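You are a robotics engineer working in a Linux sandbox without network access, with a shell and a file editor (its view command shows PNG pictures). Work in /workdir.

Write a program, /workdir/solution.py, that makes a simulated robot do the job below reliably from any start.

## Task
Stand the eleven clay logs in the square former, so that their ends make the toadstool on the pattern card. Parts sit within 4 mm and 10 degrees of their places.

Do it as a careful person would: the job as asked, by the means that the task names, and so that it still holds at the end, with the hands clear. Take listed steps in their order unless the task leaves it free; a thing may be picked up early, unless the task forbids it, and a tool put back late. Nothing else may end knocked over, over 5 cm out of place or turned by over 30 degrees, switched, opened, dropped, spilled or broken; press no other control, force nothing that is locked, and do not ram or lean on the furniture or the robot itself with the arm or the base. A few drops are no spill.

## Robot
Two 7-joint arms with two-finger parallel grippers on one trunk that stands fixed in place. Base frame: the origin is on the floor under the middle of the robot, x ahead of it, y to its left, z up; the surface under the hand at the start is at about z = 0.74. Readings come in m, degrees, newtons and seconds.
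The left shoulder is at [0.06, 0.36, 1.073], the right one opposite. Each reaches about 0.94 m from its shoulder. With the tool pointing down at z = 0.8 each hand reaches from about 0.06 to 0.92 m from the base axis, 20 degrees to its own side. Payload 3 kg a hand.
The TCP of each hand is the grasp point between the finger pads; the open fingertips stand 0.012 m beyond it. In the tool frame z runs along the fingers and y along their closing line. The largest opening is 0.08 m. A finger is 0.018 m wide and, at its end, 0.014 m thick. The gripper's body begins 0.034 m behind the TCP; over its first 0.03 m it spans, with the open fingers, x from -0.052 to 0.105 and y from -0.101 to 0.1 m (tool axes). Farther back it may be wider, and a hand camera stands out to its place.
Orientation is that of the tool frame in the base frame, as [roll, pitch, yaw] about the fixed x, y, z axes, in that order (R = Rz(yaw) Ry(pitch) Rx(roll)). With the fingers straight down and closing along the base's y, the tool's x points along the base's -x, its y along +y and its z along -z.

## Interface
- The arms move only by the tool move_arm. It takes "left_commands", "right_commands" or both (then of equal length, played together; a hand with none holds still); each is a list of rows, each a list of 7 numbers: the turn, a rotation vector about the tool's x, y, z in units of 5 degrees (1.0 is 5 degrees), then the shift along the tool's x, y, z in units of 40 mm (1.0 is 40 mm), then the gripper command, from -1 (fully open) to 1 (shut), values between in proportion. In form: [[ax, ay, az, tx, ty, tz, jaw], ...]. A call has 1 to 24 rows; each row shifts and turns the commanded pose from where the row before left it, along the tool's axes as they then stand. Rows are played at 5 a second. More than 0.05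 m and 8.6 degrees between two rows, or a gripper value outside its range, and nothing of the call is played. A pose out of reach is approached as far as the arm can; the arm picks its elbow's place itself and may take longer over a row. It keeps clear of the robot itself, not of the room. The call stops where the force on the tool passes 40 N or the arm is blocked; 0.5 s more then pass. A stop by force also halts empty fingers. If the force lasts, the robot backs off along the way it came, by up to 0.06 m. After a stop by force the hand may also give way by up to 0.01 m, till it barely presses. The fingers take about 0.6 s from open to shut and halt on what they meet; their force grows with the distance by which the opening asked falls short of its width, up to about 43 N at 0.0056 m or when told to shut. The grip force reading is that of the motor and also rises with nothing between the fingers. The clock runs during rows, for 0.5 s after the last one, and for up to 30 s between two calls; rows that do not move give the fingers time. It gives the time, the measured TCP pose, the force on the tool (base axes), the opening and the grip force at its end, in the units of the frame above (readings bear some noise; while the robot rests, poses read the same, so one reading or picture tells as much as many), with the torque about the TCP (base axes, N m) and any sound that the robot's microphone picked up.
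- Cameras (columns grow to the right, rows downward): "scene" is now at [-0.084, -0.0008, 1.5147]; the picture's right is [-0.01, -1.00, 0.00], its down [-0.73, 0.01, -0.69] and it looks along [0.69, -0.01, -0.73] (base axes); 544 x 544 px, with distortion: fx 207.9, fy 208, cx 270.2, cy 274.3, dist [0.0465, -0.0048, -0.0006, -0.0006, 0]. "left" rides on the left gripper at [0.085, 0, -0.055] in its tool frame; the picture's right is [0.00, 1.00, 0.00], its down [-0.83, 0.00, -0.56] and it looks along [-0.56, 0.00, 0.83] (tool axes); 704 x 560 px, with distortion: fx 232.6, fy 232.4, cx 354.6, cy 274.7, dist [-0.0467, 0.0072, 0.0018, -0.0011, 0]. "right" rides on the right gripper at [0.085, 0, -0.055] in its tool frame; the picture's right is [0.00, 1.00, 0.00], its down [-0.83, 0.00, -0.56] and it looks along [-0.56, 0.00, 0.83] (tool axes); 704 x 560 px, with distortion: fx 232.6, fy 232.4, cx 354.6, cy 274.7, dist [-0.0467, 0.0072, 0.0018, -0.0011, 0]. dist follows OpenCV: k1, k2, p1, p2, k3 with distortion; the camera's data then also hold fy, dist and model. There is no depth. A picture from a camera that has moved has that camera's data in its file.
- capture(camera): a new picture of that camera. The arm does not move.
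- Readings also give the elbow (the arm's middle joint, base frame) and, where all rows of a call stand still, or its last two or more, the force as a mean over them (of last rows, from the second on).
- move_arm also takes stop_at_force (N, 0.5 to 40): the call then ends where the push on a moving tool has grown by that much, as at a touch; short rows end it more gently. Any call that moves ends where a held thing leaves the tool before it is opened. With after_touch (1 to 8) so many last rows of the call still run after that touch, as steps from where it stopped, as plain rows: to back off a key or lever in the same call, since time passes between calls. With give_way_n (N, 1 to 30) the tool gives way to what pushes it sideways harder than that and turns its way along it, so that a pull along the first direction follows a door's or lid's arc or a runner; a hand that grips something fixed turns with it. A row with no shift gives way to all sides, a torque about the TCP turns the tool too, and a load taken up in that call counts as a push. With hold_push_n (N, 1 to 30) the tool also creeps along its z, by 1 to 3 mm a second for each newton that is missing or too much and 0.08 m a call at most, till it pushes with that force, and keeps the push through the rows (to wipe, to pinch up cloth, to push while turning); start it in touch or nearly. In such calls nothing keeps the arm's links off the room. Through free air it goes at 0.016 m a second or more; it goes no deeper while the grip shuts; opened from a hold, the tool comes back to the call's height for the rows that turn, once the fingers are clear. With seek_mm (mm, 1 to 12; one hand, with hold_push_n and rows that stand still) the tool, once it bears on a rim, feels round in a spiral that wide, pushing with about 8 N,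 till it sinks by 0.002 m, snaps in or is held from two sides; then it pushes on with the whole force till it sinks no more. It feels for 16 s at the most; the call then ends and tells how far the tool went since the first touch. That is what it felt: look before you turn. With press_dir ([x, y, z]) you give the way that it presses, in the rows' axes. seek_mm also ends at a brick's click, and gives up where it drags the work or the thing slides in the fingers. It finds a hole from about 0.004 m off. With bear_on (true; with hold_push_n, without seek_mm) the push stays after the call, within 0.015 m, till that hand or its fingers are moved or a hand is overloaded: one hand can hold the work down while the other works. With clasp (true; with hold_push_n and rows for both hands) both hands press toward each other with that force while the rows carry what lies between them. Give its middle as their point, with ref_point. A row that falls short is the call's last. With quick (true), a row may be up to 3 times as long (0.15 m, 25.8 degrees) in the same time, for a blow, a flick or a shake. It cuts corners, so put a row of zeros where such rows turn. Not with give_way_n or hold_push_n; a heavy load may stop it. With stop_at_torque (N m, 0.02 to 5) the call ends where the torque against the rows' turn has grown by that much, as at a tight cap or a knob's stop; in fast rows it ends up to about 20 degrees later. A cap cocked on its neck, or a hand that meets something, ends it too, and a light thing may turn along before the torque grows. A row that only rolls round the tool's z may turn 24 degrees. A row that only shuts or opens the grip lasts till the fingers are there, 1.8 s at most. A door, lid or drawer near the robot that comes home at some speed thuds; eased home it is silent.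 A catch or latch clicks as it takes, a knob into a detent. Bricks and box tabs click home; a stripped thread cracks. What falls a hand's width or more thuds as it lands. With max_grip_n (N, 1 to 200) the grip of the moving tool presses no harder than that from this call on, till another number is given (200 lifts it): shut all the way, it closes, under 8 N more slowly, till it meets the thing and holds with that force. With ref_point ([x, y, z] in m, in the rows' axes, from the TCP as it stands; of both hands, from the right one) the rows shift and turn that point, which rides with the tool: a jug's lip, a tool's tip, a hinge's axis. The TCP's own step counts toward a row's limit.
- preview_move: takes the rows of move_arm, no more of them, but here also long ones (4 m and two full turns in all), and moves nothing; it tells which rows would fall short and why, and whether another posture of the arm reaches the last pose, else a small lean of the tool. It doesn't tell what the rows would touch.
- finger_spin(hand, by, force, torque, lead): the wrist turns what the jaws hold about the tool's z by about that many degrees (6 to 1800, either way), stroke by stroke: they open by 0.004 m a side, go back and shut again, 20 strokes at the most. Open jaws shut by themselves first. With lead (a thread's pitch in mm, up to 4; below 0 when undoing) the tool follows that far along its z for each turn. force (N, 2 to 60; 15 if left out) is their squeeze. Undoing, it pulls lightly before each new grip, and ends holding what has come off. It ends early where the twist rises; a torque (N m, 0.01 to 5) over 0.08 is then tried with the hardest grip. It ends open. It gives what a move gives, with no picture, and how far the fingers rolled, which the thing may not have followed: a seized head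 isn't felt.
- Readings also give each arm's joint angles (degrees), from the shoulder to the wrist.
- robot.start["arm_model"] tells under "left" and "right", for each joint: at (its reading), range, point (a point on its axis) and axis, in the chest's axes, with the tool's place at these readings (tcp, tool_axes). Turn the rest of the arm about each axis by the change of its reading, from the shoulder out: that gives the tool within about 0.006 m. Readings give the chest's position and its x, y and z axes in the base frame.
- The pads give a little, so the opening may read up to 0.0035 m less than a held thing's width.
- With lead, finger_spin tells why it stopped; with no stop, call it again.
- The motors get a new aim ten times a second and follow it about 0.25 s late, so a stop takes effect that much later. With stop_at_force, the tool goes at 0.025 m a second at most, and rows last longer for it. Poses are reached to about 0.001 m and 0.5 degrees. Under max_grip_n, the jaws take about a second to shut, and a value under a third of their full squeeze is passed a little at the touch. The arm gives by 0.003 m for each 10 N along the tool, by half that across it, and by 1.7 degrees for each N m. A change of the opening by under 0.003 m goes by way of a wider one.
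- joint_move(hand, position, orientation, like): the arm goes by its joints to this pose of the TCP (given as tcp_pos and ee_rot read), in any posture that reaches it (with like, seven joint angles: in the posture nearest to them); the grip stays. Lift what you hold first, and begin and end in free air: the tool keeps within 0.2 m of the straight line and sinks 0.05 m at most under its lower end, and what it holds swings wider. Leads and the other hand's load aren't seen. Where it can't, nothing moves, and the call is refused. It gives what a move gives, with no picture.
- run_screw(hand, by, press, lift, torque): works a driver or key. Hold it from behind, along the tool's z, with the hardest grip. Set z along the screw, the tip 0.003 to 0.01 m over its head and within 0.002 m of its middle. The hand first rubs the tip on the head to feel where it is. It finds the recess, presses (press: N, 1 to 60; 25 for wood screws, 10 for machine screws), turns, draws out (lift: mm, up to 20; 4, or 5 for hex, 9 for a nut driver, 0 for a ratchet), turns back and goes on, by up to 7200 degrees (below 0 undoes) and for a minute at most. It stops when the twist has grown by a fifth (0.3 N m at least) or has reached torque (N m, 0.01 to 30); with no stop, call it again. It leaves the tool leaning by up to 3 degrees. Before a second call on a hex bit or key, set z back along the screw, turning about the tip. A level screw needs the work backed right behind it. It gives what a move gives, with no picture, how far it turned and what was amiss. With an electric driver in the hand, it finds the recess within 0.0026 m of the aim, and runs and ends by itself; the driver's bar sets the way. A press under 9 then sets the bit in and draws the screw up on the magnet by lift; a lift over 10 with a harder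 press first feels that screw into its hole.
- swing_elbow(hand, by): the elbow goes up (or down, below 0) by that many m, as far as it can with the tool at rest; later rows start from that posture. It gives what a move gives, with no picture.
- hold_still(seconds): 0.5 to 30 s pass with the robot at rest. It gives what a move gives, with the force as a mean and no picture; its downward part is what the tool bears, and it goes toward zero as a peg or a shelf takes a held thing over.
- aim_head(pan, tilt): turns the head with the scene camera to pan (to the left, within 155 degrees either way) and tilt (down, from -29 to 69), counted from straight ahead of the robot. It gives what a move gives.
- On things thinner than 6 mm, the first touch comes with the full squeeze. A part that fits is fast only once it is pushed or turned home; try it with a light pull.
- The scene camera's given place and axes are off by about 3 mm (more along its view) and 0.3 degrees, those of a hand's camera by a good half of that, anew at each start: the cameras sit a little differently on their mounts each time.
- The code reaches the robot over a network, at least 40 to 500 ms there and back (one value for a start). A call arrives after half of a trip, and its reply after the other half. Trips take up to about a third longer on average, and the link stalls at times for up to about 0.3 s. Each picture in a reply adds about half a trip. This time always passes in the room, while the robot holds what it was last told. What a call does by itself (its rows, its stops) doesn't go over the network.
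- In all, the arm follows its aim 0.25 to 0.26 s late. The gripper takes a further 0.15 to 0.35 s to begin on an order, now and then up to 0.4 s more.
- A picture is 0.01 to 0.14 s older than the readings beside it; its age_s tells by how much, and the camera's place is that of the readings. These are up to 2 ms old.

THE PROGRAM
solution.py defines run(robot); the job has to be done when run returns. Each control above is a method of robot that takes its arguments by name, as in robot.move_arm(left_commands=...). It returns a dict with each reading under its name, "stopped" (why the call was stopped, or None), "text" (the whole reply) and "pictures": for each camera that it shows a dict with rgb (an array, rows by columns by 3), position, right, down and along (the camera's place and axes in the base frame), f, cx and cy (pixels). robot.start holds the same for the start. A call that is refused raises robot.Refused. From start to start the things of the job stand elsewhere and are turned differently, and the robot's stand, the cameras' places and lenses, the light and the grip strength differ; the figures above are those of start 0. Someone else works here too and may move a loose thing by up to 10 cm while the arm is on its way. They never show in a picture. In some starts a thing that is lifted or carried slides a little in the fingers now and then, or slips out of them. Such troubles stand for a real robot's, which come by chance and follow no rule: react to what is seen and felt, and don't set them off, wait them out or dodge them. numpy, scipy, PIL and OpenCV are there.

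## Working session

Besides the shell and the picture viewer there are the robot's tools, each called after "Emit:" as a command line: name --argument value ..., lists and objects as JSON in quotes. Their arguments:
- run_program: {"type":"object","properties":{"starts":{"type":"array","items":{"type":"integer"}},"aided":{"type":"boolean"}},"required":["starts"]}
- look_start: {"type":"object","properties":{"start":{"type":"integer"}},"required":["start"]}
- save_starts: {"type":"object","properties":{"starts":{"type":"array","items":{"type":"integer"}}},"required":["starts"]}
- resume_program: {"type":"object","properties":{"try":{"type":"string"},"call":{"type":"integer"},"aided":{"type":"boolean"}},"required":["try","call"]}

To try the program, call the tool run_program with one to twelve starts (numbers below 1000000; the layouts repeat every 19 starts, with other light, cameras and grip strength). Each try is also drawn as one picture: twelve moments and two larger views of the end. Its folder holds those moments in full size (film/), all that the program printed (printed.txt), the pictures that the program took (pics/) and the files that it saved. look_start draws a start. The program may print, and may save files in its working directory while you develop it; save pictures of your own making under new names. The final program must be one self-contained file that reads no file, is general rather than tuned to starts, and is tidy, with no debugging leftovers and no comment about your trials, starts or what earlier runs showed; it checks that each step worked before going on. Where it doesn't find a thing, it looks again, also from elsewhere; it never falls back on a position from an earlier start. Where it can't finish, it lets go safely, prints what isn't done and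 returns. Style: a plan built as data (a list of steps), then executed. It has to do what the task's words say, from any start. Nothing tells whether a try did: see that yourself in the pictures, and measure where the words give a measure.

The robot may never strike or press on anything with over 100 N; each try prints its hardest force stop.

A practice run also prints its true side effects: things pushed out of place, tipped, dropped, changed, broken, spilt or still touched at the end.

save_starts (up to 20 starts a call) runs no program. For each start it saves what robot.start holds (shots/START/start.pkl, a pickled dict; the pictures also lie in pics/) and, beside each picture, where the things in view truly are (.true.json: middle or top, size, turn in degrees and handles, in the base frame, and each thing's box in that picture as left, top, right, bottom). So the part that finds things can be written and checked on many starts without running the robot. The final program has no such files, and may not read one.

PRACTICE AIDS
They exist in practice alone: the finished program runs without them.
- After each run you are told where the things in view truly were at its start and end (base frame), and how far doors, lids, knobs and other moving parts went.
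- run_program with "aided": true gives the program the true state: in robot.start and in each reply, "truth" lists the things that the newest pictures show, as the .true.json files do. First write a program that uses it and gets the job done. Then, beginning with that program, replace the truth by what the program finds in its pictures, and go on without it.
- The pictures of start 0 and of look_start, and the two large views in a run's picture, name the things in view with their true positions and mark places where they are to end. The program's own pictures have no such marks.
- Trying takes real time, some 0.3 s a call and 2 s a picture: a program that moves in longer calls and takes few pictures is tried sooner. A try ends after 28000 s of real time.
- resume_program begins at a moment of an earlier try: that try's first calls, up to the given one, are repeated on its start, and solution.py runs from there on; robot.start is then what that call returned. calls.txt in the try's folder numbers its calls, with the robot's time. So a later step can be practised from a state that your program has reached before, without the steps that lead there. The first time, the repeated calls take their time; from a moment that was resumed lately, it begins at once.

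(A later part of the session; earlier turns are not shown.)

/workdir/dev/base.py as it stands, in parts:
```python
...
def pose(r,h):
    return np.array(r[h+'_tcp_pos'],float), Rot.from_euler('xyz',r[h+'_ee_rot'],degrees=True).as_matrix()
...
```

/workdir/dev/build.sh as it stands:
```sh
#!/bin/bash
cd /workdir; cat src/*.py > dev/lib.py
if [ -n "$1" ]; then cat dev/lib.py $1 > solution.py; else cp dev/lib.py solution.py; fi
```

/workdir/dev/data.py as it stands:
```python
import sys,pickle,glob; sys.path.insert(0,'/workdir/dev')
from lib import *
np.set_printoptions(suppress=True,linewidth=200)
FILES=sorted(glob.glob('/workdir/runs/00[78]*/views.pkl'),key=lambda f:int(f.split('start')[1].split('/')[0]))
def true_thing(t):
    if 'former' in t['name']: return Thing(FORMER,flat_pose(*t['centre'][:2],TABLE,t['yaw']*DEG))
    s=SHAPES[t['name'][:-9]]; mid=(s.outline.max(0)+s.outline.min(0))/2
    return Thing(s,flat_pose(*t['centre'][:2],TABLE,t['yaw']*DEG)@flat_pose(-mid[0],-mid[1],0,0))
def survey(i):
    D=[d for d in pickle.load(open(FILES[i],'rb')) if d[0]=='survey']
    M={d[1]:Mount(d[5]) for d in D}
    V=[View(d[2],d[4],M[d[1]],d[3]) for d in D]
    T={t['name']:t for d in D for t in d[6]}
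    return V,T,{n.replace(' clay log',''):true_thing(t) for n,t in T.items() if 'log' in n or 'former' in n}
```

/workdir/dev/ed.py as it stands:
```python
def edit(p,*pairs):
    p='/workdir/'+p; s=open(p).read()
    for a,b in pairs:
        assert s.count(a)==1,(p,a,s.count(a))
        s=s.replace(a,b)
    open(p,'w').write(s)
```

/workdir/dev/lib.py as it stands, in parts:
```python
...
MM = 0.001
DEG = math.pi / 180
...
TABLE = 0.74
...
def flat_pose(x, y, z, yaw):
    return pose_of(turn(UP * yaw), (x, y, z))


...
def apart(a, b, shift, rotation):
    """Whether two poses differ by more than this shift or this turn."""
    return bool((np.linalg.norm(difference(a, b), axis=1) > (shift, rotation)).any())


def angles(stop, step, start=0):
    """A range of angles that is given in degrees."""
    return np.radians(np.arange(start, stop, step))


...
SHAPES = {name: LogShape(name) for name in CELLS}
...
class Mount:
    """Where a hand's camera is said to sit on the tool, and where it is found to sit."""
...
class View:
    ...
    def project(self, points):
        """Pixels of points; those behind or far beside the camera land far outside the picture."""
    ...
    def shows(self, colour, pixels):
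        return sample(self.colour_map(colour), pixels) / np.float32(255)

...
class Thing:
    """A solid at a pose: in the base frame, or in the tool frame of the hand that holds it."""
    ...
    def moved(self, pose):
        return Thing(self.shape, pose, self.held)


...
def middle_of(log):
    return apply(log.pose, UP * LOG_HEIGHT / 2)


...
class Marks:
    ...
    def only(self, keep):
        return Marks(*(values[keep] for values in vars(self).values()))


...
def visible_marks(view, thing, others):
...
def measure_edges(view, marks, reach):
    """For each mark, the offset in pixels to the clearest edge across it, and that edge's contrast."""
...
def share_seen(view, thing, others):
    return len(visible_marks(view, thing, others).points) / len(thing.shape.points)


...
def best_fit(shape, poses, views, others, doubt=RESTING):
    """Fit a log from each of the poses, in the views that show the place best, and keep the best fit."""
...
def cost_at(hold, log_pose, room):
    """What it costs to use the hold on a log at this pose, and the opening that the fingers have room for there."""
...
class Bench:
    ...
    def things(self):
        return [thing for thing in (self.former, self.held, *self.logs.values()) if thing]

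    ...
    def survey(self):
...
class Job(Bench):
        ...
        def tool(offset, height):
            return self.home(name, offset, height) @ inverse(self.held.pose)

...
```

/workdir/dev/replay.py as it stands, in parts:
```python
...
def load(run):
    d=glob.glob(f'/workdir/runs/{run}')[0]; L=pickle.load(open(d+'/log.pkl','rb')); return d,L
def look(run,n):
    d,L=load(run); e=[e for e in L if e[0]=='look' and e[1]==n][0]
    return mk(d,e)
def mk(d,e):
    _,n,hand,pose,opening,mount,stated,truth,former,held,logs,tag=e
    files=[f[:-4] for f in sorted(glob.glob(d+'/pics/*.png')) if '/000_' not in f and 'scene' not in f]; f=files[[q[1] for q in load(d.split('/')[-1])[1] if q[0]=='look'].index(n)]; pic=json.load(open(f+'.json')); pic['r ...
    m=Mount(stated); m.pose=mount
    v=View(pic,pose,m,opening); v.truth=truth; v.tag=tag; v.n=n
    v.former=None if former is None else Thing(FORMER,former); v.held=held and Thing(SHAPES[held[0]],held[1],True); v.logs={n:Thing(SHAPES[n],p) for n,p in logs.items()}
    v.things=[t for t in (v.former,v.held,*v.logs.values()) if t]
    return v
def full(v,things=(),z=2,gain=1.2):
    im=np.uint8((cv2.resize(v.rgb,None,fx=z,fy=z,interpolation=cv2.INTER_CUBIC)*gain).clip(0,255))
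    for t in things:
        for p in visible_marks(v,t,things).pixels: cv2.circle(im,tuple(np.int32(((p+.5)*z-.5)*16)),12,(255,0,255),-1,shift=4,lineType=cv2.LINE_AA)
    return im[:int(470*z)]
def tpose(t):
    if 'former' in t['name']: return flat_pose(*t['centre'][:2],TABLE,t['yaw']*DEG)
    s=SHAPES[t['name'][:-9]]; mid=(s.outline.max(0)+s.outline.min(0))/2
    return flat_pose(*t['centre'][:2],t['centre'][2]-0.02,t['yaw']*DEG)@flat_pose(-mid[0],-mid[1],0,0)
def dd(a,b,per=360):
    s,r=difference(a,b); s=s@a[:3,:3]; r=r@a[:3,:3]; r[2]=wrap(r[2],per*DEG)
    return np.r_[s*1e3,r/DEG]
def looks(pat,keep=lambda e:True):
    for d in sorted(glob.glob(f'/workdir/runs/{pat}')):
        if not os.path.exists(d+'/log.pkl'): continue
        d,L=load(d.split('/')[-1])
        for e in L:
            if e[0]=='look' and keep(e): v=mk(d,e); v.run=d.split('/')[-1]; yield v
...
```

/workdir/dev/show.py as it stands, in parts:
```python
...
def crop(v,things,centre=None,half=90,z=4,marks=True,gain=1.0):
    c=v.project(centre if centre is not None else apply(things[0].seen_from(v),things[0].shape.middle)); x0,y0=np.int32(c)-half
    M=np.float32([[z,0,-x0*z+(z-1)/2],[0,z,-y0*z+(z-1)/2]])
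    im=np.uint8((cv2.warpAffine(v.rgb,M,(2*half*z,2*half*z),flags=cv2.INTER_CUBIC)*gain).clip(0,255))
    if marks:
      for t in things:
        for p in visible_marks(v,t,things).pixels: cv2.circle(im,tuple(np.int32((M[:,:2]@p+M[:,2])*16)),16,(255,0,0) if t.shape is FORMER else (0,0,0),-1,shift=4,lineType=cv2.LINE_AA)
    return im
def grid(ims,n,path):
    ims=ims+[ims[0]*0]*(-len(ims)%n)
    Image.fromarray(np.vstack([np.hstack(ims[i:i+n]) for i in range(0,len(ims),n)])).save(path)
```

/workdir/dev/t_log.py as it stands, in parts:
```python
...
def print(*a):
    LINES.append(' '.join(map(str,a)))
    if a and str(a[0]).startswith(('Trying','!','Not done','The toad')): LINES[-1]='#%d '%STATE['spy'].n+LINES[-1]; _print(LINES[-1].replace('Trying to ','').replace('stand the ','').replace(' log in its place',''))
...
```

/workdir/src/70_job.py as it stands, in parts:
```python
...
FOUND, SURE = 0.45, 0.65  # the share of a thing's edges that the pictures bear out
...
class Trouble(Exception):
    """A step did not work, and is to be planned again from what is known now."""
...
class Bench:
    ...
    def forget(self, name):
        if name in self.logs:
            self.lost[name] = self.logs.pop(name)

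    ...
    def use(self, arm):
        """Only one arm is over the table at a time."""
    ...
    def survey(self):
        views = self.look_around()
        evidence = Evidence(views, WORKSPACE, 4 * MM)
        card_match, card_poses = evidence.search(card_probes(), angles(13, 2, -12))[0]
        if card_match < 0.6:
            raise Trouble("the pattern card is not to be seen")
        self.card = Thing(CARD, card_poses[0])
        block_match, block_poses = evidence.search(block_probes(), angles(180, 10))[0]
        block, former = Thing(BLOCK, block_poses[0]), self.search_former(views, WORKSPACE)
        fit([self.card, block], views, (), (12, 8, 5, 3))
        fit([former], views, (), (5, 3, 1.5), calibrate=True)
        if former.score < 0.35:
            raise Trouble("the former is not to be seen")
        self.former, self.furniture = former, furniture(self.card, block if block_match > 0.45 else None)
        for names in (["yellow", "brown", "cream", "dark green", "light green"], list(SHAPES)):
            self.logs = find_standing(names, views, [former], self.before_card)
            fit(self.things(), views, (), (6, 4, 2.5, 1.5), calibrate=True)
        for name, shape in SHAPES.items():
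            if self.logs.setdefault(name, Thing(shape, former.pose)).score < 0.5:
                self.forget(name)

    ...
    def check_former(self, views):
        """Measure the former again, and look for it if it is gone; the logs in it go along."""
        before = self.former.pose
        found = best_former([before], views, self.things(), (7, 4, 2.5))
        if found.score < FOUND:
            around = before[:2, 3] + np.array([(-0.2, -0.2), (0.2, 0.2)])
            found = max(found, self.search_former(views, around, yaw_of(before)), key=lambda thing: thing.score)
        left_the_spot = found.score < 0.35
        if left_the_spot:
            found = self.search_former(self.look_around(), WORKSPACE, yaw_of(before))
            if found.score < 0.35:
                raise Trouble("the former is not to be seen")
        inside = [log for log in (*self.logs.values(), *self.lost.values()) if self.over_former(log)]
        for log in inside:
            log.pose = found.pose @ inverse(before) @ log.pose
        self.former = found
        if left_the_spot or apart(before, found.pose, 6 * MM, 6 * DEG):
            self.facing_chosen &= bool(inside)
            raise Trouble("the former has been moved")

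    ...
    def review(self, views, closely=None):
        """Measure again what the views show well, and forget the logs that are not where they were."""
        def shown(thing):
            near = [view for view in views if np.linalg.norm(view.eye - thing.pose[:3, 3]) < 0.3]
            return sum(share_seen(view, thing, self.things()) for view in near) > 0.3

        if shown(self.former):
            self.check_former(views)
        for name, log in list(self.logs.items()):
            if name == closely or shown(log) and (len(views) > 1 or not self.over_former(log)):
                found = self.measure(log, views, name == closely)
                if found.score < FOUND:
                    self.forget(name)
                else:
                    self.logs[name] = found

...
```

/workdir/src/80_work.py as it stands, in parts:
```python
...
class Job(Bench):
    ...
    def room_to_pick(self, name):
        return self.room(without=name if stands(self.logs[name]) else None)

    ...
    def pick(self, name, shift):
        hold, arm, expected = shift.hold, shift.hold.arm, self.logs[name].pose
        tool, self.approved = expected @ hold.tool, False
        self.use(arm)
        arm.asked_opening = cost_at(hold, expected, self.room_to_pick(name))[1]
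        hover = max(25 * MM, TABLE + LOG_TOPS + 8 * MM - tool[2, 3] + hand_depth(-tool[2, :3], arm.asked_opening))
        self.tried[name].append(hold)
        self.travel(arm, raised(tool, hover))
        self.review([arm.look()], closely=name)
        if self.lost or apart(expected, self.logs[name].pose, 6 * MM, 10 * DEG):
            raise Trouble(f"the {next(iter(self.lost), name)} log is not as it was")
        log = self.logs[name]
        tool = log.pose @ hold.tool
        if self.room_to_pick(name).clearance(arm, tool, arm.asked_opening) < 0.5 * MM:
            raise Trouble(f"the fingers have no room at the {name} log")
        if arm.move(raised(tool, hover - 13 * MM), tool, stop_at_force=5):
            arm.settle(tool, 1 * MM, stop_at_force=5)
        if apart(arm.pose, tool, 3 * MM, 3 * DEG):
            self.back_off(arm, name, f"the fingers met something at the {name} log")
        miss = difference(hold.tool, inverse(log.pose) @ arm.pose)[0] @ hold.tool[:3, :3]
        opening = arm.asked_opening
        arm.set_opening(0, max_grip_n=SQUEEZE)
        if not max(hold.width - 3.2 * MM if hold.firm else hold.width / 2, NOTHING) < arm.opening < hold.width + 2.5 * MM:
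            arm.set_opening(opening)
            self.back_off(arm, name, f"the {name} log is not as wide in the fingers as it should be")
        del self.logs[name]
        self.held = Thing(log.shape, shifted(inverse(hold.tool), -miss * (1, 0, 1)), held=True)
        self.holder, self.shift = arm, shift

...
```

```bash
cd /workdir; export OMP_NUM_THREADS=1; dev/build.sh dev/t_log.py; cat dev/show.py | head -30; cat > dev/e40.py <<'E'
from replay import *
v=look('026_start77',214)
log=v.logs['dark green']; tp=tpose(v.truth['dark green'])
others=v.things
for p in (log.pose,tp):
    r=best_fit(log.shape,[p],[v],others); print(round(r.score,2),dd(tp,r.pose))
for yaw in angles(360,30,30):
    r=best_fit(log.shape,[log.pose@flat_pose(0,0,0,yaw)],[v],others); print(round(yaw/DEG),round(r.score,2),dd(tp,r.pose))
a=best_fit(log.shape,[log.pose],[v],others); b=best_fit(log.shape,[tp],[v],others)
ims=[]
c=v.project(middle_of(a)).astype(int)
for t in ((),[a],[b]):
    im=full(v,t,5,1.5); ims.append(im[(c[1]-60)*5:(c[1]+60)*5,(c[0]-60)*5:(c[0]+60)*5])
Image.fromarray(np.hstack(ims)).save('/tmp/a.png')
E
cd dev; python e40.py
```

```text
import sys; sys.path.insert(0,'/workdir/dev')
from data import *
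from PIL import Image
def crop(v,things,centre=None,half=90,z=4,marks=True,gain=1.0):
    c=v.project(centre if centre is not None else apply(things[0].seen_from(v),things[0].shape.middle)); x0,y0=np.int32(c)-half
    M=np.float32([[z,0,-x0*z+(z-1)/2],[0,z,-y0*z+(z-1)/2]])
    im=np.uint8((cv2.warpAffine(v.rgb,M,(2*half*z,2*half*z),flags=cv2.INTER_CUBIC)*gain).clip(0,255))
    if marks:
      for t in things:
        for p in visible_marks(v,t,things).pixels: cv2.circle(im,tuple(np.int32((M[:,:2]@p+M[:,2])*16)),16,(255,0,0) if t.shape is FORMER else (0,0,0),-1,shift=4,lineType=cv2.LINE_AA)
    return im
def grid(ims,n,path):
    ims=ims+[ims[0]*0]*(-len(ims)%n)
    Image.fromarray(np.vstack([np.hstack(ims[i:i+n]) for i in range(0,len(ims),n)])).save(path)
0.77 [   2.46   -0.3    -0.      0.      0.   -179.27]
0.78 [-0.73  0.03  0.    0.    0.    0.62]
30 0.19 [   4.63   -0.52   -0.      0.     -0.   -147.29]
60 0.09 [   5.88    0.32   -0.      0.     -0.   -117.82]
90 0.07 [  1.3    0.21  -0.    -0.    -0.   -81.11]
120 0.17 [ -1.12  -2.62  -0.    -0.    -0.   -54.11]
150 0.19 [ -1.09  -0.49  -0.    -0.    -0.   -24.73]
180 0.78 [-0.73  0.04 -0.   -0.   -0.    0.62]
210 0.18 [ 5.11  0.01 -0.   -0.   -0.   24.77]
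240 0.09 [ 5.56  0.99 -0.   -0.   -0.   67.59]
270 0.07 [ 2.61 -0.64 -0.   -0.    0.   94.78]
300 0.18 [ -3.08  -0.56  -0.    -0.     0.   125.96]
330 0.21 [ -0.33  -1.63  -0.    -0.     0.   152.35]
```

View /tmp/a.png

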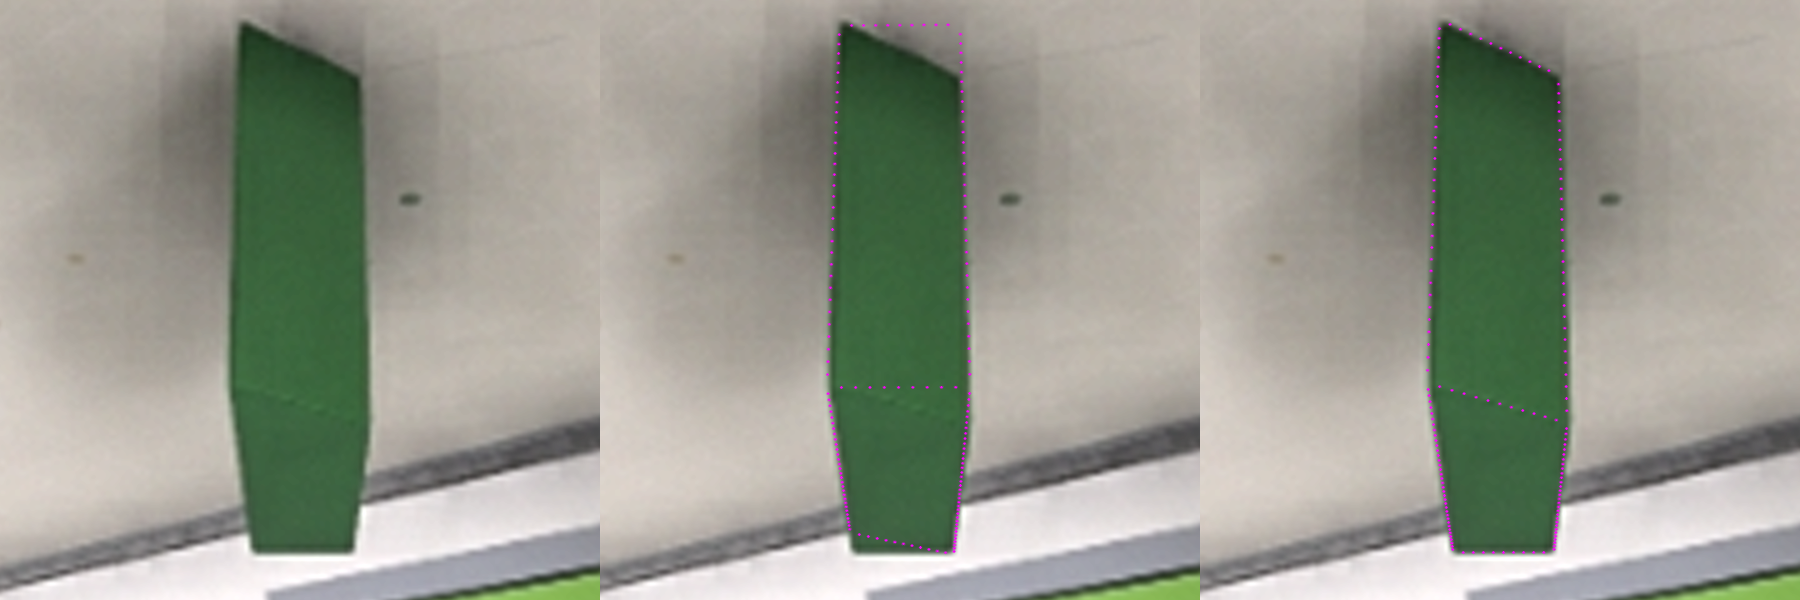

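```bash
cd /workdir; export OMP_NUM_THREADS=1; cat dev/e30.py; cat dev/data.py; ls runs | sed 's/_start.*//' | uniq -c; du -sh runs; df -h . | tail -1
```

```text
import sys,time; sys.path.insert(0,'/workdir/dev')
from replay import *
import types
def replay_survey(run,mod=lambda rgb:rgb):
    d,L=load(run)
    job=Job(types.SimpleNamespace(start=pickle.load(open('/workdir/shots/%d/start.pkl'%(int(run.split('start')[1])%19),'rb'))))
    vs=[mk(d,e) for e in [e for e in L if e[0]=='look'][:8]]; T={}
    for v in vs: T.update(v.truth); v.rgb=mod(v.rgb)
    for k in (0,4):
        m=Mount(vs[k].mount.stated)
        for v in vs[k:k+4]: v.mount=m
    job.look_around=lambda:vs; t0=time.time()
    try: job.survey()
    except Trouble as t: print(run,t); return
    E={n:dd(tpose(T[n]),l.pose) for n,l in job.logs.items() if n in T}
    print(run,'%.0fs'%(time.time()-t0),'former %.2f'%job.former.score,dd(tpose(T['square cane former']),job.former.pose,90)[[0,1,5]] if T else '','min %.2f'%min(l.score for l in job.logs.values()),'err %.1f %.0f'%(max([np.linalg.norm(e[:3]) for e in E.values()]+[0]),max([abs(e[5]) for e in E.values()]+[0])),list(job.lost),len(job.furniture),flush=True)
if __name__=='__main__':
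    for pat in sys.argv[1:]:
        for d in sorted(glob.glob(f'/workdir/runs/{pat}')): replay_survey(d.split('/')[-1])
import sys,pickle,glob; sys.path.insert(0,'/workdir/dev')
from lib import *
np.set_printoptions(suppress=True,linewidth=200)
FILES=sorted(glob.glob('/workdir/runs/00[78]*/views.pkl'),key=lambda f:int(f.split('start')[1].split('/')[0]))
def true_thing(t):
    if 'former' in t['name']: return Thing(FORMER,flat_pose(*t['centre'][:2],TABLE,t['yaw']*DEG))
    s=SHAPES[t['name'][:-9]]; mid=(s.outline.max(0)+s.outline.min(0))/2
    return Thing(s,flat_pose(*t['centre'][:2],TABLE,t['yaw']*DEG)@flat_pose(-mid[0],-mid[1],0,0))
def survey(i):
    D=[d for d in pickle.load(open(FILES[i],'rb')) if d[0]=='survey']
    M={d[1]:Mount(d[5]) for d in D}
    V=[View(d[2],d[4],M[d[1]],d[3]) for d in D]
    T={t['name']:t for d in D for t in d[6]}
    return V,T,{n.replace(' clay log',''):true_thing(t) for n,t in T.items() if 'log' in n or 'former' in n}
      1 002
      1 003
      1 004
      1 005
      1 006
     10 007
      9 008
      1 009
      1 010
      1 011
      6 012
     12 013
      6 014
      1 015
      1 016
      1 017
      2 018
      4 019
      2 020
      1 021
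      4 022
      4 023
      6 024
      6 025
      4 026
2.2G	runs
/dev/vda        252G  3.6G   78G   5% /
```

```bash
cd /workdir/dev; export OMP_NUM_THREADS=1; cat > e41.py <<'E'
from replay import *
import sys
def scores(t,views,others):
    out=[]
    M=[(v,visible_marks(v,t,others)) for v in views]
    M=[(v,m) for v,m in M if len(m.points)>3]
    if not M: return [0]*5
    for reach,sig in ((2.5,1.0),(3,1.5)):
        hits=total=0
        for v,m in M:
            off,con=measure_edges(v,m,reach); worth=np.where(m.rim,1,0.2)
            hits+=(np.exp(-0.5*(off/sig)**2)*((con/8).clip(0,1)**2*8).clip(0,1)*worth).sum(); total+=worth.sum()
        out.append(hits/(total+5))
    for d in (2,3):
        a=[]
        for v,m in M:
            m=m.only(m.rim)
            if len(m.points):
                i=v.shows(t.shape.colour,(m.pixels-m.normals*d)[None])[0]; o=v.shows(t.shape.colour,(m.pixels+m.normals*d)[None])[0]
                a.append((i-o).clip(0,1))
        out.append(np.concatenate(a).mean() if a else 0)
    return [t.score]+out
R=[]
for pat in sys.argv[1:]:
  for v in looks(pat,lambda e:e[-1]=='pick'):
    name=min(v.logs,key=lambda n:np.linalg.norm(v.logs[n].pose[:2,3]-(v.tool@np.array([0,0,.03,1]))[:2]))
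    if name not in v.truth or v.truth[name]['tilt']>3: continue
    tp=tpose(v.truth[name]); log=v.logs[name]
    if abs(tp[2,3]-TABLE)>.002: continue
    tp[2,3]=TABLE
    good=best_fit(log.shape,[tp],[v],v.things)
    bad=[best_fit(log.shape,[tp@flat_pose(0,0,0,y)],[v],v.things) for y in angles(360,30,30)]
    bad=[b for b in bad if apart(b.pose,tp,1,15*DEG)]
    g=np.array(scores(good,[v],v.things)); b=np.max([scores(b,[v],v.things) for b in bad],0)
    R.append((v.run,v.n,name,g,b))
pickle.dump(R,open('/tmp/e41_%s.pkl'%sys.argv[1][:3],'wb'))
E
(python e41.py '024*' '026*' '019*' & python e41.py '025*' '022*' '023*' '020*'; wait); python - <<'E'
import pickle,glob,numpy as np
np.set_printoptions(precision=2,suppress=True,linewidth=200)
R=sum((pickle.load(open(f,'rb')) for f in glob.glob('/tmp/e41_*.pkl')),[])
print(len(R))
for n in sorted({r[2] for r in R}):
    D=np.array([r[3]-r[4] for r in R if r[2]==n]); G=np.array([r[3] for r in R if r[2]==n])
    print('%-12s'%n,len(D),'min',D.min(0),'p10',np.percentile(D,10,axis=0),'med',np.median(D,0),'gmin',G.min(0))
for r in sorted(R,key=lambda r:r[3][0]-r[4][0])[:15]: print(r[:3],r[3],r[3]-r[4])
E
```

```text
383
brown        38 min [0.34 0.33 0.31 0.22 0.3 ] p10 [0.45 0.4  0.34 0.39 0.39] med [0.52 0.5  0.45 0.52 0.44] gmin [0.75 0.85 0.9  0.52 0.69]
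cream        36 min [ 0.15  0.12  0.09 -0.    0.01] p10 [0.2  0.16 0.12 0.04 0.04] med [0.23 0.21 0.18 0.14 0.12] gmin [0.71 0.79 0.83 0.3  0.45]
curved blue  28 min [0.25 0.25 0.18 0.12 0.14] p10 [0.36 0.33 0.28 0.34 0.34] med [0.42 0.41 0.36 0.43 0.41] gmin [0.76 0.84 0.87 0.5  0.76]
dark green   30 min [0.01 0.04 0.04 0.02 0.04] p10 [0.08 0.07 0.07 0.08 0.07] med [0.14 0.12 0.09 0.12 0.11] gmin [0.78 0.88 0.93 0.55 0.63]
large blue   33 min [0.23 0.2  0.15 0.2  0.17] p10 [0.26 0.27 0.22 0.24 0.22] med [0.36 0.32 0.28 0.33 0.27] gmin [0.76 0.87 0.92 0.67 0.88]
large red    35 min [0.36 0.33 0.27 0.27 0.18] p10 [0.43 0.41 0.35 0.29 0.21] med [0.47 0.43 0.39 0.33 0.24] gmin [0.79 0.86 0.89 0.73 0.75]
light green  47 min [0.04 0.05 0.04 0.05 0.06] p10 [0.07 0.07 0.06 0.1  0.08] med [0.13 0.11 0.09 0.16 0.13] gmin [0.76 0.84 0.88 0.85 0.93]
medium red   38 min [0.27 0.24 0.2  0.08 0.02] p10 [0.32 0.3  0.24 0.16 0.1 ] med [0.38 0.33 0.27 0.22 0.15] gmin [0.84 0.89 0.91 0.78 0.8 ]
small blue   31 min [0.25 0.22 0.17 0.19 0.12] p10 [0.27 0.26 0.21 0.24 0.17] med [0.36 0.33 0.28 0.31 0.22] gmin [0.8  0.86 0.88 0.86 0.93]
small red    36 min [0.22 0.19 0.17 0.23 0.16] p10 [0.35 0.31 0.26 0.27 0.2 ] med [0.41 0.36 0.31 0.35 0.25] gmin [0.8  0.88 0.9  0.85 0.85]
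yellow       31 min [0.32 0.31 0.27 0.37 0.36] p10 [0.36 0.34 0.29 0.4  0.39] med [0.45 0.41 0.35 0.45 0.45] gmin [0.76 0.83 0.87 0.77 0.89]
('026_start77', 214, 'dark green') [0.78 0.88 0.93 0.96 0.98] [0.01 0.04 0.04 0.08 0.07]
('026_start77', 274, 'light green') [0.82 0.9  0.93 0.94 0.97] [0.04 0.06 0.05 0.09 0.07]
('026_start76', 181, 'light green') [0.85 0.91 0.93 0.95 0.97] [0.05 0.06 0.05 0.1  0.08]
('026_start77', 232, 'light green') [0.82 0.9  0.94 0.97 0.98] [0.05 0.06 0.05 0.09 0.07]
('024_start64', 142, 'dark green') [0.89 0.93 0.95 0.95 0.97] [0.06 0.07 0.07 0.14 0.14]
('026_start75', 275, 'light green') [0.78 0.87 0.91 0.98 0.97] [0.06 0.05 0.04 0.1  0.06]
('023_start62', 364, 'light green') [0.79 0.88 0.92 0.99 0.98] [0.06 0.07 0.07 0.15 0.12]
('026_start77', 435, 'light green') [0.78 0.89 0.93 0.98 0.98] [0.07 0.08 0.08 0.2  0.18]
('026_start78', 203, 'light green') [0.84 0.88 0.91 0.9  0.96] [0.07 0.05 0.04 0.05 0.08]
('023_start60', 227, 'light green') [0.85 0.92 0.94 0.94 0.96] [0.08 0.08 0.08 0.15 0.13]
('026_start78', 149, 'dark green') [0.9  0.93 0.94 0.92 0.97] [0.08 0.06 0.05 0.08 0.07]
('024_start67', 161, 'light green') [0.78 0.87 0.92 0.98 0.98] [0.08 0.09 0.09 0.15 0.11]
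('025_start70', 158, 'light green') [0.79 0.89 0.93 0.97 0.97] [0.08 0.08 0.06 0.15 0.12]
('025_start69', 136, 'dark green') [0.84 0.91 0.94 0.96 0.97] [0.08 0.08 0.07 0.17 0.14]
('019_start48', 182, 'light green') [0.79 0.88 0.91 0.97 0.97] [0.09 0.09 0.08 0.16 0.13]
```

```bash
cd /workdir/dev; export OMP_NUM_THREADS=1; cat > e42.py <<'E'
from replay import *
import lib,types,sys
def views_of(run):
    d,L=load(run)
    vs=[mk(d,e) for e in [e for e in L if e[0]=='look'][:8]]; T={}
    for v in vs: T.update(v.truth)
    return d,L,vs,T
if __name__=='__main__':
  run=sys.argv[1]; name=sys.argv[2]
  d,L,vs,T=views_of(run)
  job=Job(types.SimpleNamespace(start=pickle.load(open('/workdir/shots/%d/start.pkl'%(int(run.split('start')[1])%19),'rb'))))
  for k in (0,4):
    m=Mount(vs[k].mount.stated)
    for v in vs[k:k+4]: v.mount=m
  job.look_around=lambda:vs
  _bf=lib.best_fit; _fit=lib.fit
  tp=tpose(T[name])
  def fit2(things,views,*a,**k):
    _fit(things,views,*a,**k)
    if len(things)==1 and things[0].shape is SHAPES[name] and np.linalg.norm(things[0].pose[:2,3]-tp[:2,3])<.02 and things[0].score>.3: print('   ',len(views),round(things[0].score,2),dd(tp,things[0].pose))
    if k.get('calibrate'): print('cal',[np.round(v.mount.pose[:3,3]*1e3,1) for v in views[::4]])
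  lib.fit=fit2
  job.survey()
  print(job.logs[name].score,dd(tp,job.logs[name].pose))
  ims=[crop(v,[Thing(SHAPES[name],tp)],half=45,z=4,gain=1.4,marks=False) for v in vs]; grid(ims,4,'/tmp/a.png')
E
python e42.py 026_start77 'dark green'
```

```text
cal [array([ 82.6,  -0. , -55.3]), array([ 83.1,  -1. , -55.2])]
    1 0.87 [ 3.96 -1.19 -0.   -0.    0.    0.05]
    1 0.79 [   5.73   -1.39   -0.     -0.      0.   -179.8 ]
    1 0.71 [  2.99  -1.47  -0.    -0.    -0.   179.55]
    1 0.86 [ 2.97 -1.14 -0.   -0.    0.    0.12]
    1 0.56 [ 4.81  0.04 -0.    0.   -0.    4.09]
    1 0.47 [   5.74   -3.29   -0.     -0.     -0.   -142.15]
    1 0.31 [  2.76   4.44   0.     0.    -0.   156.51]
    1 0.49 [12.33 -3.68  0.   -0.    0.   47.5 ]
    1 0.39 [  2.26  -9.15   0.     0.     0.   -32.87]
    1 0.36 [  -8.02    2.26    0.     -0.     -0.   -112.76]
    1 0.43 [15.06 -2.84  0.    0.   -0.   53.85]
    1 0.33 [  3.1    8.09   0.    -0.     0.   124.99]
    1 0.44 [-10.19  -0.     0.     0.    -0.   -78.93]
    1 0.4 [-10.18   1.48   0.     0.    -0.   -88.48]
    1 0.35 [-11.06  13.72   0.    -0.     0.    90.91]
    4 0.57 [ 1.89 -1.07 -0.    0.    0.    0.37]
    4 0.55 [   3.31   -1.36   -0.      0.      0.   -179.58]
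    4 0.32 [   4.08   -4.38   -0.      0.     -0.   -144.85]
    1 0.42 [ -14.56    0.08   -0.      0.     -0.   -179.25]
    1 0.35 [-16.51  -1.54  -0.    -0.    -0.    12.36]
    1 0.39 [ -19.96   -0.15   -0.      0.     -0.   -179.26]
    1 0.4 [-19.78   0.3   -0.    -0.     0.     0.32]
    1 0.37 [-11.21 -14.8    0.     0.    -0.   -77.44]
    1 0.36 [-18.6    0.29  -0.    -0.    -0.     0.46]
    1 0.33 [-18.36  -4.38  -0.    -0.    -0.   -49.88]
    4 0.35 [-13.25  -1.27  -0.     0.     0.   178.35]
    4 0.32 [-16.95  -1.03  -0.    -0.     0.    -0.48]
    4 0.32 [-17.15  -1.02  -0.     0.     0.   177.34]
cal [array([ 87.2,  -0.8, -59.3]), array([ 83.9,  -0.4, -54.8])]
    1 0.9 [ 0.27 -0.13 -0.   -0.    0.    0.57]
    1 0.8 [   3.03   -0.37    0.     -0.     -0.   -179.37]
    1 0.72 [ -0.05  -0.44   0.    -0.     0.   179.94]
    1 0.9 [ 0.27 -0.15  0.   -0.   -0.    0.5 ]
    1 0.9 [ 0.27 -0.14  0.   -0.    0.    0.56]
    1 0.46 [   4.24   -3.89    0.     -0.     -0.   -145.56]
    1 0.47 [10.07 -3.04  0.   -0.    0.   49.3 ]
    1 0.42 [ -3.67  -8.5   -0.     0.     0.   -35.41]
    1 0.39 [ -11.5     2.66    0.     -0.     -0.   -114.23]
    1 0.37 [  1.34   8.46   0.     0.    -0.   118.77]
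    1 0.36 [18.51  6.75 -0.    0.   -0.   54.54]
    1 0.38 [ -6.53  -8.    -0.    -0.     0.   -39.3 ]
    1 0.38 [-14.74   1.75  -0.    -0.    -0.   -87.38]
    1 0.37 [  9.86   7.91   0.     0.    -0.   103.23]
    4 0.92 [-0.09 -0.18 -0.   -0.   -0.    0.43]
    4 0.68 [   2.77   -0.36    0.     -0.     -0.   -179.5 ]
    4 0.62 [   0.71   -0.37    0.      0.     -0.   -179.49]
    4 0.35 [ 9.03 -3.43  0.    0.   -0.   47.57]
    1 0.43 [ -14.3    -0.65   -0.      0.     -0.   -179.1 ]
    1 0.4 [-19.54  -0.38  -0.    -0.     0.     0.58]
    1 0.38 [-10.81 -15.43   0.     0.    -0.   -77.2 ]
    1 0.47 [-16.08  -0.35  -0.    -0.    -0.     0.74]
    1 0.34 [-18.07  -4.99  -0.    -0.    -0.   -49.71]
    4 0.46 [-12.36  -0.45  -0.    -0.    -0.     1.52]
    4 0.43 [ -13.09   -0.82   -0.      0.     -0.   -178.93]
    4 0.42 [-15.45  -0.57  -0.    -0.    -0.     1.92]
cal [array([ 87. ,  -0.8, -59.7]), array([ 83.9,  -0.2, -54.7])]
0.9338335253907704 [ 0.08 -0.1  -0.   -0.   -0.    0.43]
```

```bash
cd /workdir/dev; export OMP_NUM_THREADS=1; cat > e43.py <<'E'
from replay import *
import sys
for pat in sys.argv[1:]:
  for d in sorted(glob.glob(f'/workdir/runs/{pat}')):
    if not os.path.exists(d+'/log.pkl'): continue
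    d,L=load(d.split('/')[-1]); T={}; bad=set(); prev=None
    for e in L:
        if e[0]!='look': continue
        for n,p in e[10].items():
            if n in T and T[n]['tilt']<3:
                err=dd(tpose(T[n]),p)
                if abs(err[5])>15 and n not in bad and np.linalg.norm(err[:2])<10: bad.add(n); print(d.split('/')[-1],'after',prev,n,err)
                elif abs(err[5])<15 and n in bad: bad.discard(n); print('    ok again',prev,n)
        T.update(e[7]); prev=(e[1],e[-1])
E
python e43.py '01[2-9]*' '02*'
```

```text
014_start48 after (93, 'let_go') large red [-1.77 -1.79 -0.    0.   -0.   20.26]
019_start48 after (36, 'pick') light green [  2.01   1.38  -0.     0.    -0.   -16.5 ]
    ok again (44, 'look_at') light green
022_start58 after (237, 'pick') curved blue [  -4.68    3.91    0.     -0.      0.   -113.52]
    ok again (263, 'look_at') curved blue
024_start67 after (18, 'look_around') cream [   2.74    0.72    0.     -0.     -0.   -175.03]
    ok again (50, 'let_go') cream
026_start77 after (122, 'pick') dark green [   4.73   -1.63   -0.      0.     -0.   -179.97]
```

```bash
cd /workdir/dev; export OMP_NUM_THREADS=1; cat > e44.py <<'E'
from replay import *
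v=look('026_start77',122)
log=v.logs['dark green']; tp=tpose(v.truth['dark green'])
others=v.things
print(dd(tp,log.pose),share_seen(v,log,others),np.linalg.norm(v.eye-log.pose[:3,3]))
a=best_fit(log.shape,[log.pose],[v],others); b=best_fit(log.shape,[log.pose@flat_pose(0,0,0,y) for y in angles(360,30,30)],[v],others)
for r in (a,b): print(r.score,dd(tp,r.pose))
grid([crop(v,t,centre=middle_of(log),half=50,z=5,gain=1.4) for t in ([],[log],[a],[b])],4,'/tmp/a.png')
E
python e44.py;  python e42.py 024_start67 cream 2>&1 | grep -v '^    1'; cp /tmp/a.png /tmp/b.png; python e44.py >/dev/null
```

```text
[ 7.59 12.05 -0.   -0.   -0.    4.89] 0.5894039735099338 0.21774117494721482
0.3518161243213155 [ 9.52 -1.22 -0.   -0.   -0.    0.02]
0.8447865826609201 [   4.72   -1.64   -0.      0.     -0.   -179.85]
cal [array([ 82. ,   2. , -53.7]), array([ 84. ,   0.7, -54.1])]
    4 0.5 [ -1.66  -4.96   0.     0.    -0.   -61.97]
    4 0.56 [ -0.01  -1.79   0.     0.     0.   165.32]
    4 0.71 [ 0.73 -0.5   0.    0.    0.    2.33]
    4 0.48 [  -2.97   -1.27    0.      0.     -0.   -161.17]
cal [array([ 83.7,   0.9, -53.3]), array([ 83.9,   0.8, -54.7])]
    4 0.53 [ -3.38  -1.82   0.     0.     0.   123.55]
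    4 0.57 [   2.61    1.18   -0.     -0.      0.   -173.27]
    4 0.51 [ -2.26  -3.47   0.    -0.     0.   -63.24]
    4 0.54 [  0.03  -1.74   0.     0.     0.   159.09]
    4 0.31 [-5.93 16.19 -0.   -0.    0.   13.44]
cal [array([ 83.5,   0.9, -53.2]), array([ 83.8,   0.7, -54.6])]
0.5676857324171969 [   2.74    0.72    0.     -0.     -0.   -175.09]
```

View /tmp/a.png

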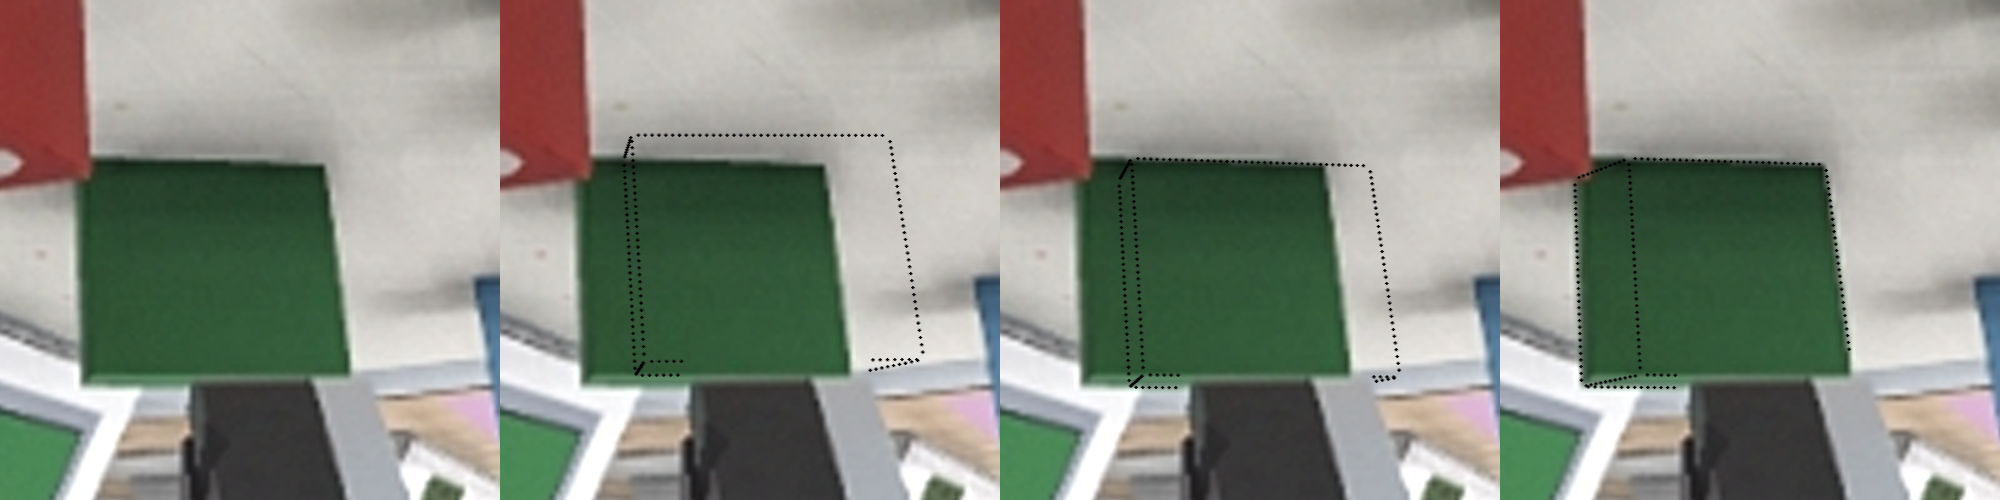

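```bash
cd /workdir; export OMP_NUM_THREADS=1; python - <<'E'
import sys; sys.path.insert(0,'dev'); from ed import edit
edit('src/70_job.py',
('''        """Measure again what the views show well, and forget the logs that are not where they were."""
''','''        """Measure again what the views show well, and forget the logs that are not where they were.

        One view cannot tell for sure which way round a log stands that has been moved.
        """
'''),
('''                if found.score < FOUND:
                    self.forget(name)
                else:
                    self.logs[name] = found
''','''                if found.score < FOUND or (len(views) == 1 and apart(log.pose, found.pose, 6 * MM, 10 * DEG)):
                    self.forget(name)
                else:
                    self.logs[name] = found
'''),
('''Thing(shape, former.pose)).score < 0.5:''','''Thing(shape, former.pose)).score < SURE:'''))
edit('src/80_work.py',
('''        hold, arm, expected = shift.hold, shift.hold.arm, self.logs[name].pose
        tool, self.approved = expected @ hold.tool, False
        self.use(arm)
        arm.asked_opening = cost_at(hold, expected, self.room_to_pick(name))[1]
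''','''        hold, arm, log = shift.hold, shift.hold.arm, self.logs[name]
        tool, self.approved = log.pose @ hold.tool, False
        self.use(arm)
        arm.asked_opening = cost_at(hold, log.pose, self.room_to_pick(name))[1]
'''),
('''        if self.lost or apart(expected, self.logs[name].pose, 6 * MM, 10 * DEG):
            raise Trouble(f"the {next(iter(self.lost), name)} log is not as it was")
''','''        if self.lost:
            raise Trouble(f"the {next(iter(self.lost))} log is not as it was")
'''))
E
dev/build.sh dev/t_log.py; cd dev; (python e30.py '024*' '026*' > /tmp/o1 & python e30.py '025*' '022*' > /tmp/o2; wait); cat /tmp/o1 /tmp/o2
```

```text
024_start63 53s former 0.65 [-0.17 -0.12 -0.06] min 0.76 err 0.6 1 [] 3092
024_start64 57s former 0.64 [-0.01 -1.06  0.22] min 0.79 err 1.0 2 [] 3092
024_start65 57s former 0.67 [-0.36  0.08  0.6 ] min 0.79 err 0.9 1 [] 3092
024_start66 51s former 0.65 [-0.02 -0.18 -0.43] min 0.75 err 0.6 1 [] 3092
024_start67 51s former 0.70 [0.65 0.44 0.57] min 0.84 err 0.6 1 ['cream'] 3092
024_start68 47s former 0.61 [-0.07 -0.65  0.06] min 0.78 err 0.6 1 [] 3092
026_start75 49s former 0.61 [0.61 0.3  0.41] min 0.82 err 0.9 1 [] 3092
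026_start76 55s former 0.69 [-0.25  0.92  0.45] min 0.78 err 0.9 1 [] 3092
026_start77 57s former 0.72 [-0.48 -0.49  0.03] min 0.74 err 1.0 1 [] 3092
026_start78 59s former 0.69 [ 0.02  0.85 -0.25] min 0.79 err 0.8 1 [] 3092
025_start69 55s former 0.68 [-0.26  0.49  0.24] min 0.79 err 0.7 1 [] 3092
025_start70 55s former 0.65 [0.49 0.4  0.31] min 0.77 err 0.9 1 [] 3092
025_start71 56s former 0.68 [ 0.45 -0.12  0.35] min 0.73 err 0.8 1 [] 3092
025_start72 47s former 0.60 [-0.8   0.32 -0.33] min 0.65 err 0.8 1 [] 3092
025_start73 45s former 0.68 [ 0.52 -0.45 -0.38] min 0.76 err 1.0 3 [] 3092
025_start74 53s former 0.72 [-0.23 -0.23 -0.37] min 0.78 err 0.6 1 [] 3092
022_start56 52s former 0.62 [-0.36  0.53  0.27] min 0.84 err 0.7 1 [] 3092
022_start57 55s former 0.70 [-0.03  0.92  0.58] min 0.78 err 0.8 1 [] 3092
022_start58 57s former 0.69 [-0.26 -0.54  0.13] min 0.78 err 1.0 1 [] 3092
022_start59 60s former 0.70 [ 0.19  0.84 -0.21] min 0.79 err 0.8 1 [] 3092
```

```bash
cd /workdir; cat dev/drop.sh; cat dev/t_drop.py; cat dev/build.sh; for r in runs/022* runs/023*; do echo $r; tail -4 $r/printed.txt; done
```

```text
#!/bin/bash
# usage: drop.sh PLACE_ONLY N_DROPS SHARES [SKIP]
cd /workdir; cat dev/t_log.py dev/t_drop.py > /tmp/t.py
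echo "PLACE_ONLY,N_DROPS,SHARES,SKIP=$1,$2,$3,${4:-0}" >> /tmp/t.py
[ "$1" -lt 11 ] && echo "Job.inspect=lambda job: setattr(job,'approved',True)" >> /tmp/t.py
dev/build.sh /tmp/t.py

# ------------- deliberate drops (development only)
import random
DROPS={}
_travel=Job.travel
def _drop_travel(job,arm,goal):
    if job.held and sys._getframe(1).f_code.co_name in ('set_in','g') and job.held.shape.name in DROPS:
        name=job.held.shape.name; share,tilt=DROPS.pop(name)
        a=raised(arm.aim,CARRY-arm.aim[2,3]); b=raised(goal,CARRY-goal[2,3])
        p=shifted(a,(b-a)[:3,3]*share); q=nudged(p,np.r_[0,0,0,level(random.uniform(0,7))*tilt*DEG])
        arm.move(a,q); arm.set_opening(arm.opening+0.02); arm.asked_opening=0; arm.move(arm.aim,rest=4); arm.set_opening(0)
        print('! dropped',name,share,tilt)
    return _travel(job,arm,goal)
Job.travel=_drop_travel
_run2=run
def run(robot):
    seed=int(abs(robot.start['right_tcp_pos'][0])*1e4); random.seed(seed)
    for n in random.sample(ORDER[SKIP:PLACE_ONLY],min(N_DROPS,PLACE_ONLY-SKIP)): DROPS[n]=(random.choice(SHARES),random.choice([0,8,15,20]))
    del ORDER[PLACE_ONLY:]
    _run2(robot)
#!/bin/bash
cd /workdir; cat src/*.py > dev/lib.py
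if [ -n "$1" ]; then cat dev/lib.py $1 > solution.py; else cp dev/lib.py solution.py; fi
runs/022_start56
#323 curved blue: no grip reaches the curved blue log.
#323 curved blue: no grip reaches the curved blue log.
#323 curved blue: no grip reaches the curved blue log.
#325 Not done: curved blue; check the finished picture.
runs/022_start57
#159 large blue: the large blue log slipped out of the fingers.
#248 ! dropped light green 0.3 20
#249 light green: the light green log slipped out of the fingers.
#373 The toadstool stands in the former.
runs/022_start58
#196 medium red: the medium red log slipped out of the fingers.
#340 ! dropped light green 0.3 8
#341 light green: the light green log slipped out of the fingers.
#491 The toadstool stands in the former.
runs/022_start59
#206 small blue: the small blue log slipped out of the fingers.
#363 ! dropped curved blue 1.0 20
#365 curved blue: the curved blue log slipped out of the fingers.
#453 The toadstool stands in the former.
runs/023_start56
#223 light green: the light green log slipped out of the fingers.
#326 ! dropped curved blue 1.0 8
#327 curved blue: the curved blue log slipped out of the fingers.
#434 The toadstool stands in the former.
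runs/023_start60
#336 ! dropped yellow 1.0 0
#337 yellow: the yellow log slipped out of the fingers.
#405 curved blue: the curved blue log is not as it was.
#497 The toadstool stands in the former.
runs/023_start61
#386 yellow: no grip reaches the yellow log.
#386 yellow: no grip reaches the yellow log.
#386 yellow: no grip reaches the yellow log.
#387 Not done: yellow; curved blue; check the finished picture.
runs/023_start62
#298 large blue: the large blue log slipped out of the fingers.
#372 ! dropped light green 1.0 15
#374 light green: the light green log slipped out of the fingers.
#475 The toadstool stands in the former.
```

```bash
cd /workdir; dev/drop.sh 11 3 "[0.3,0.6,1.0,1.0]" 3; tail -3 solution.py
```

```text
    del ORDER[PLACE_ONLY:]
    _run2(robot)
PLACE_ONLY,N_DROPS,SHARES,SKIP=11,3,[0.3,0.6,1.0,1.0],3
```

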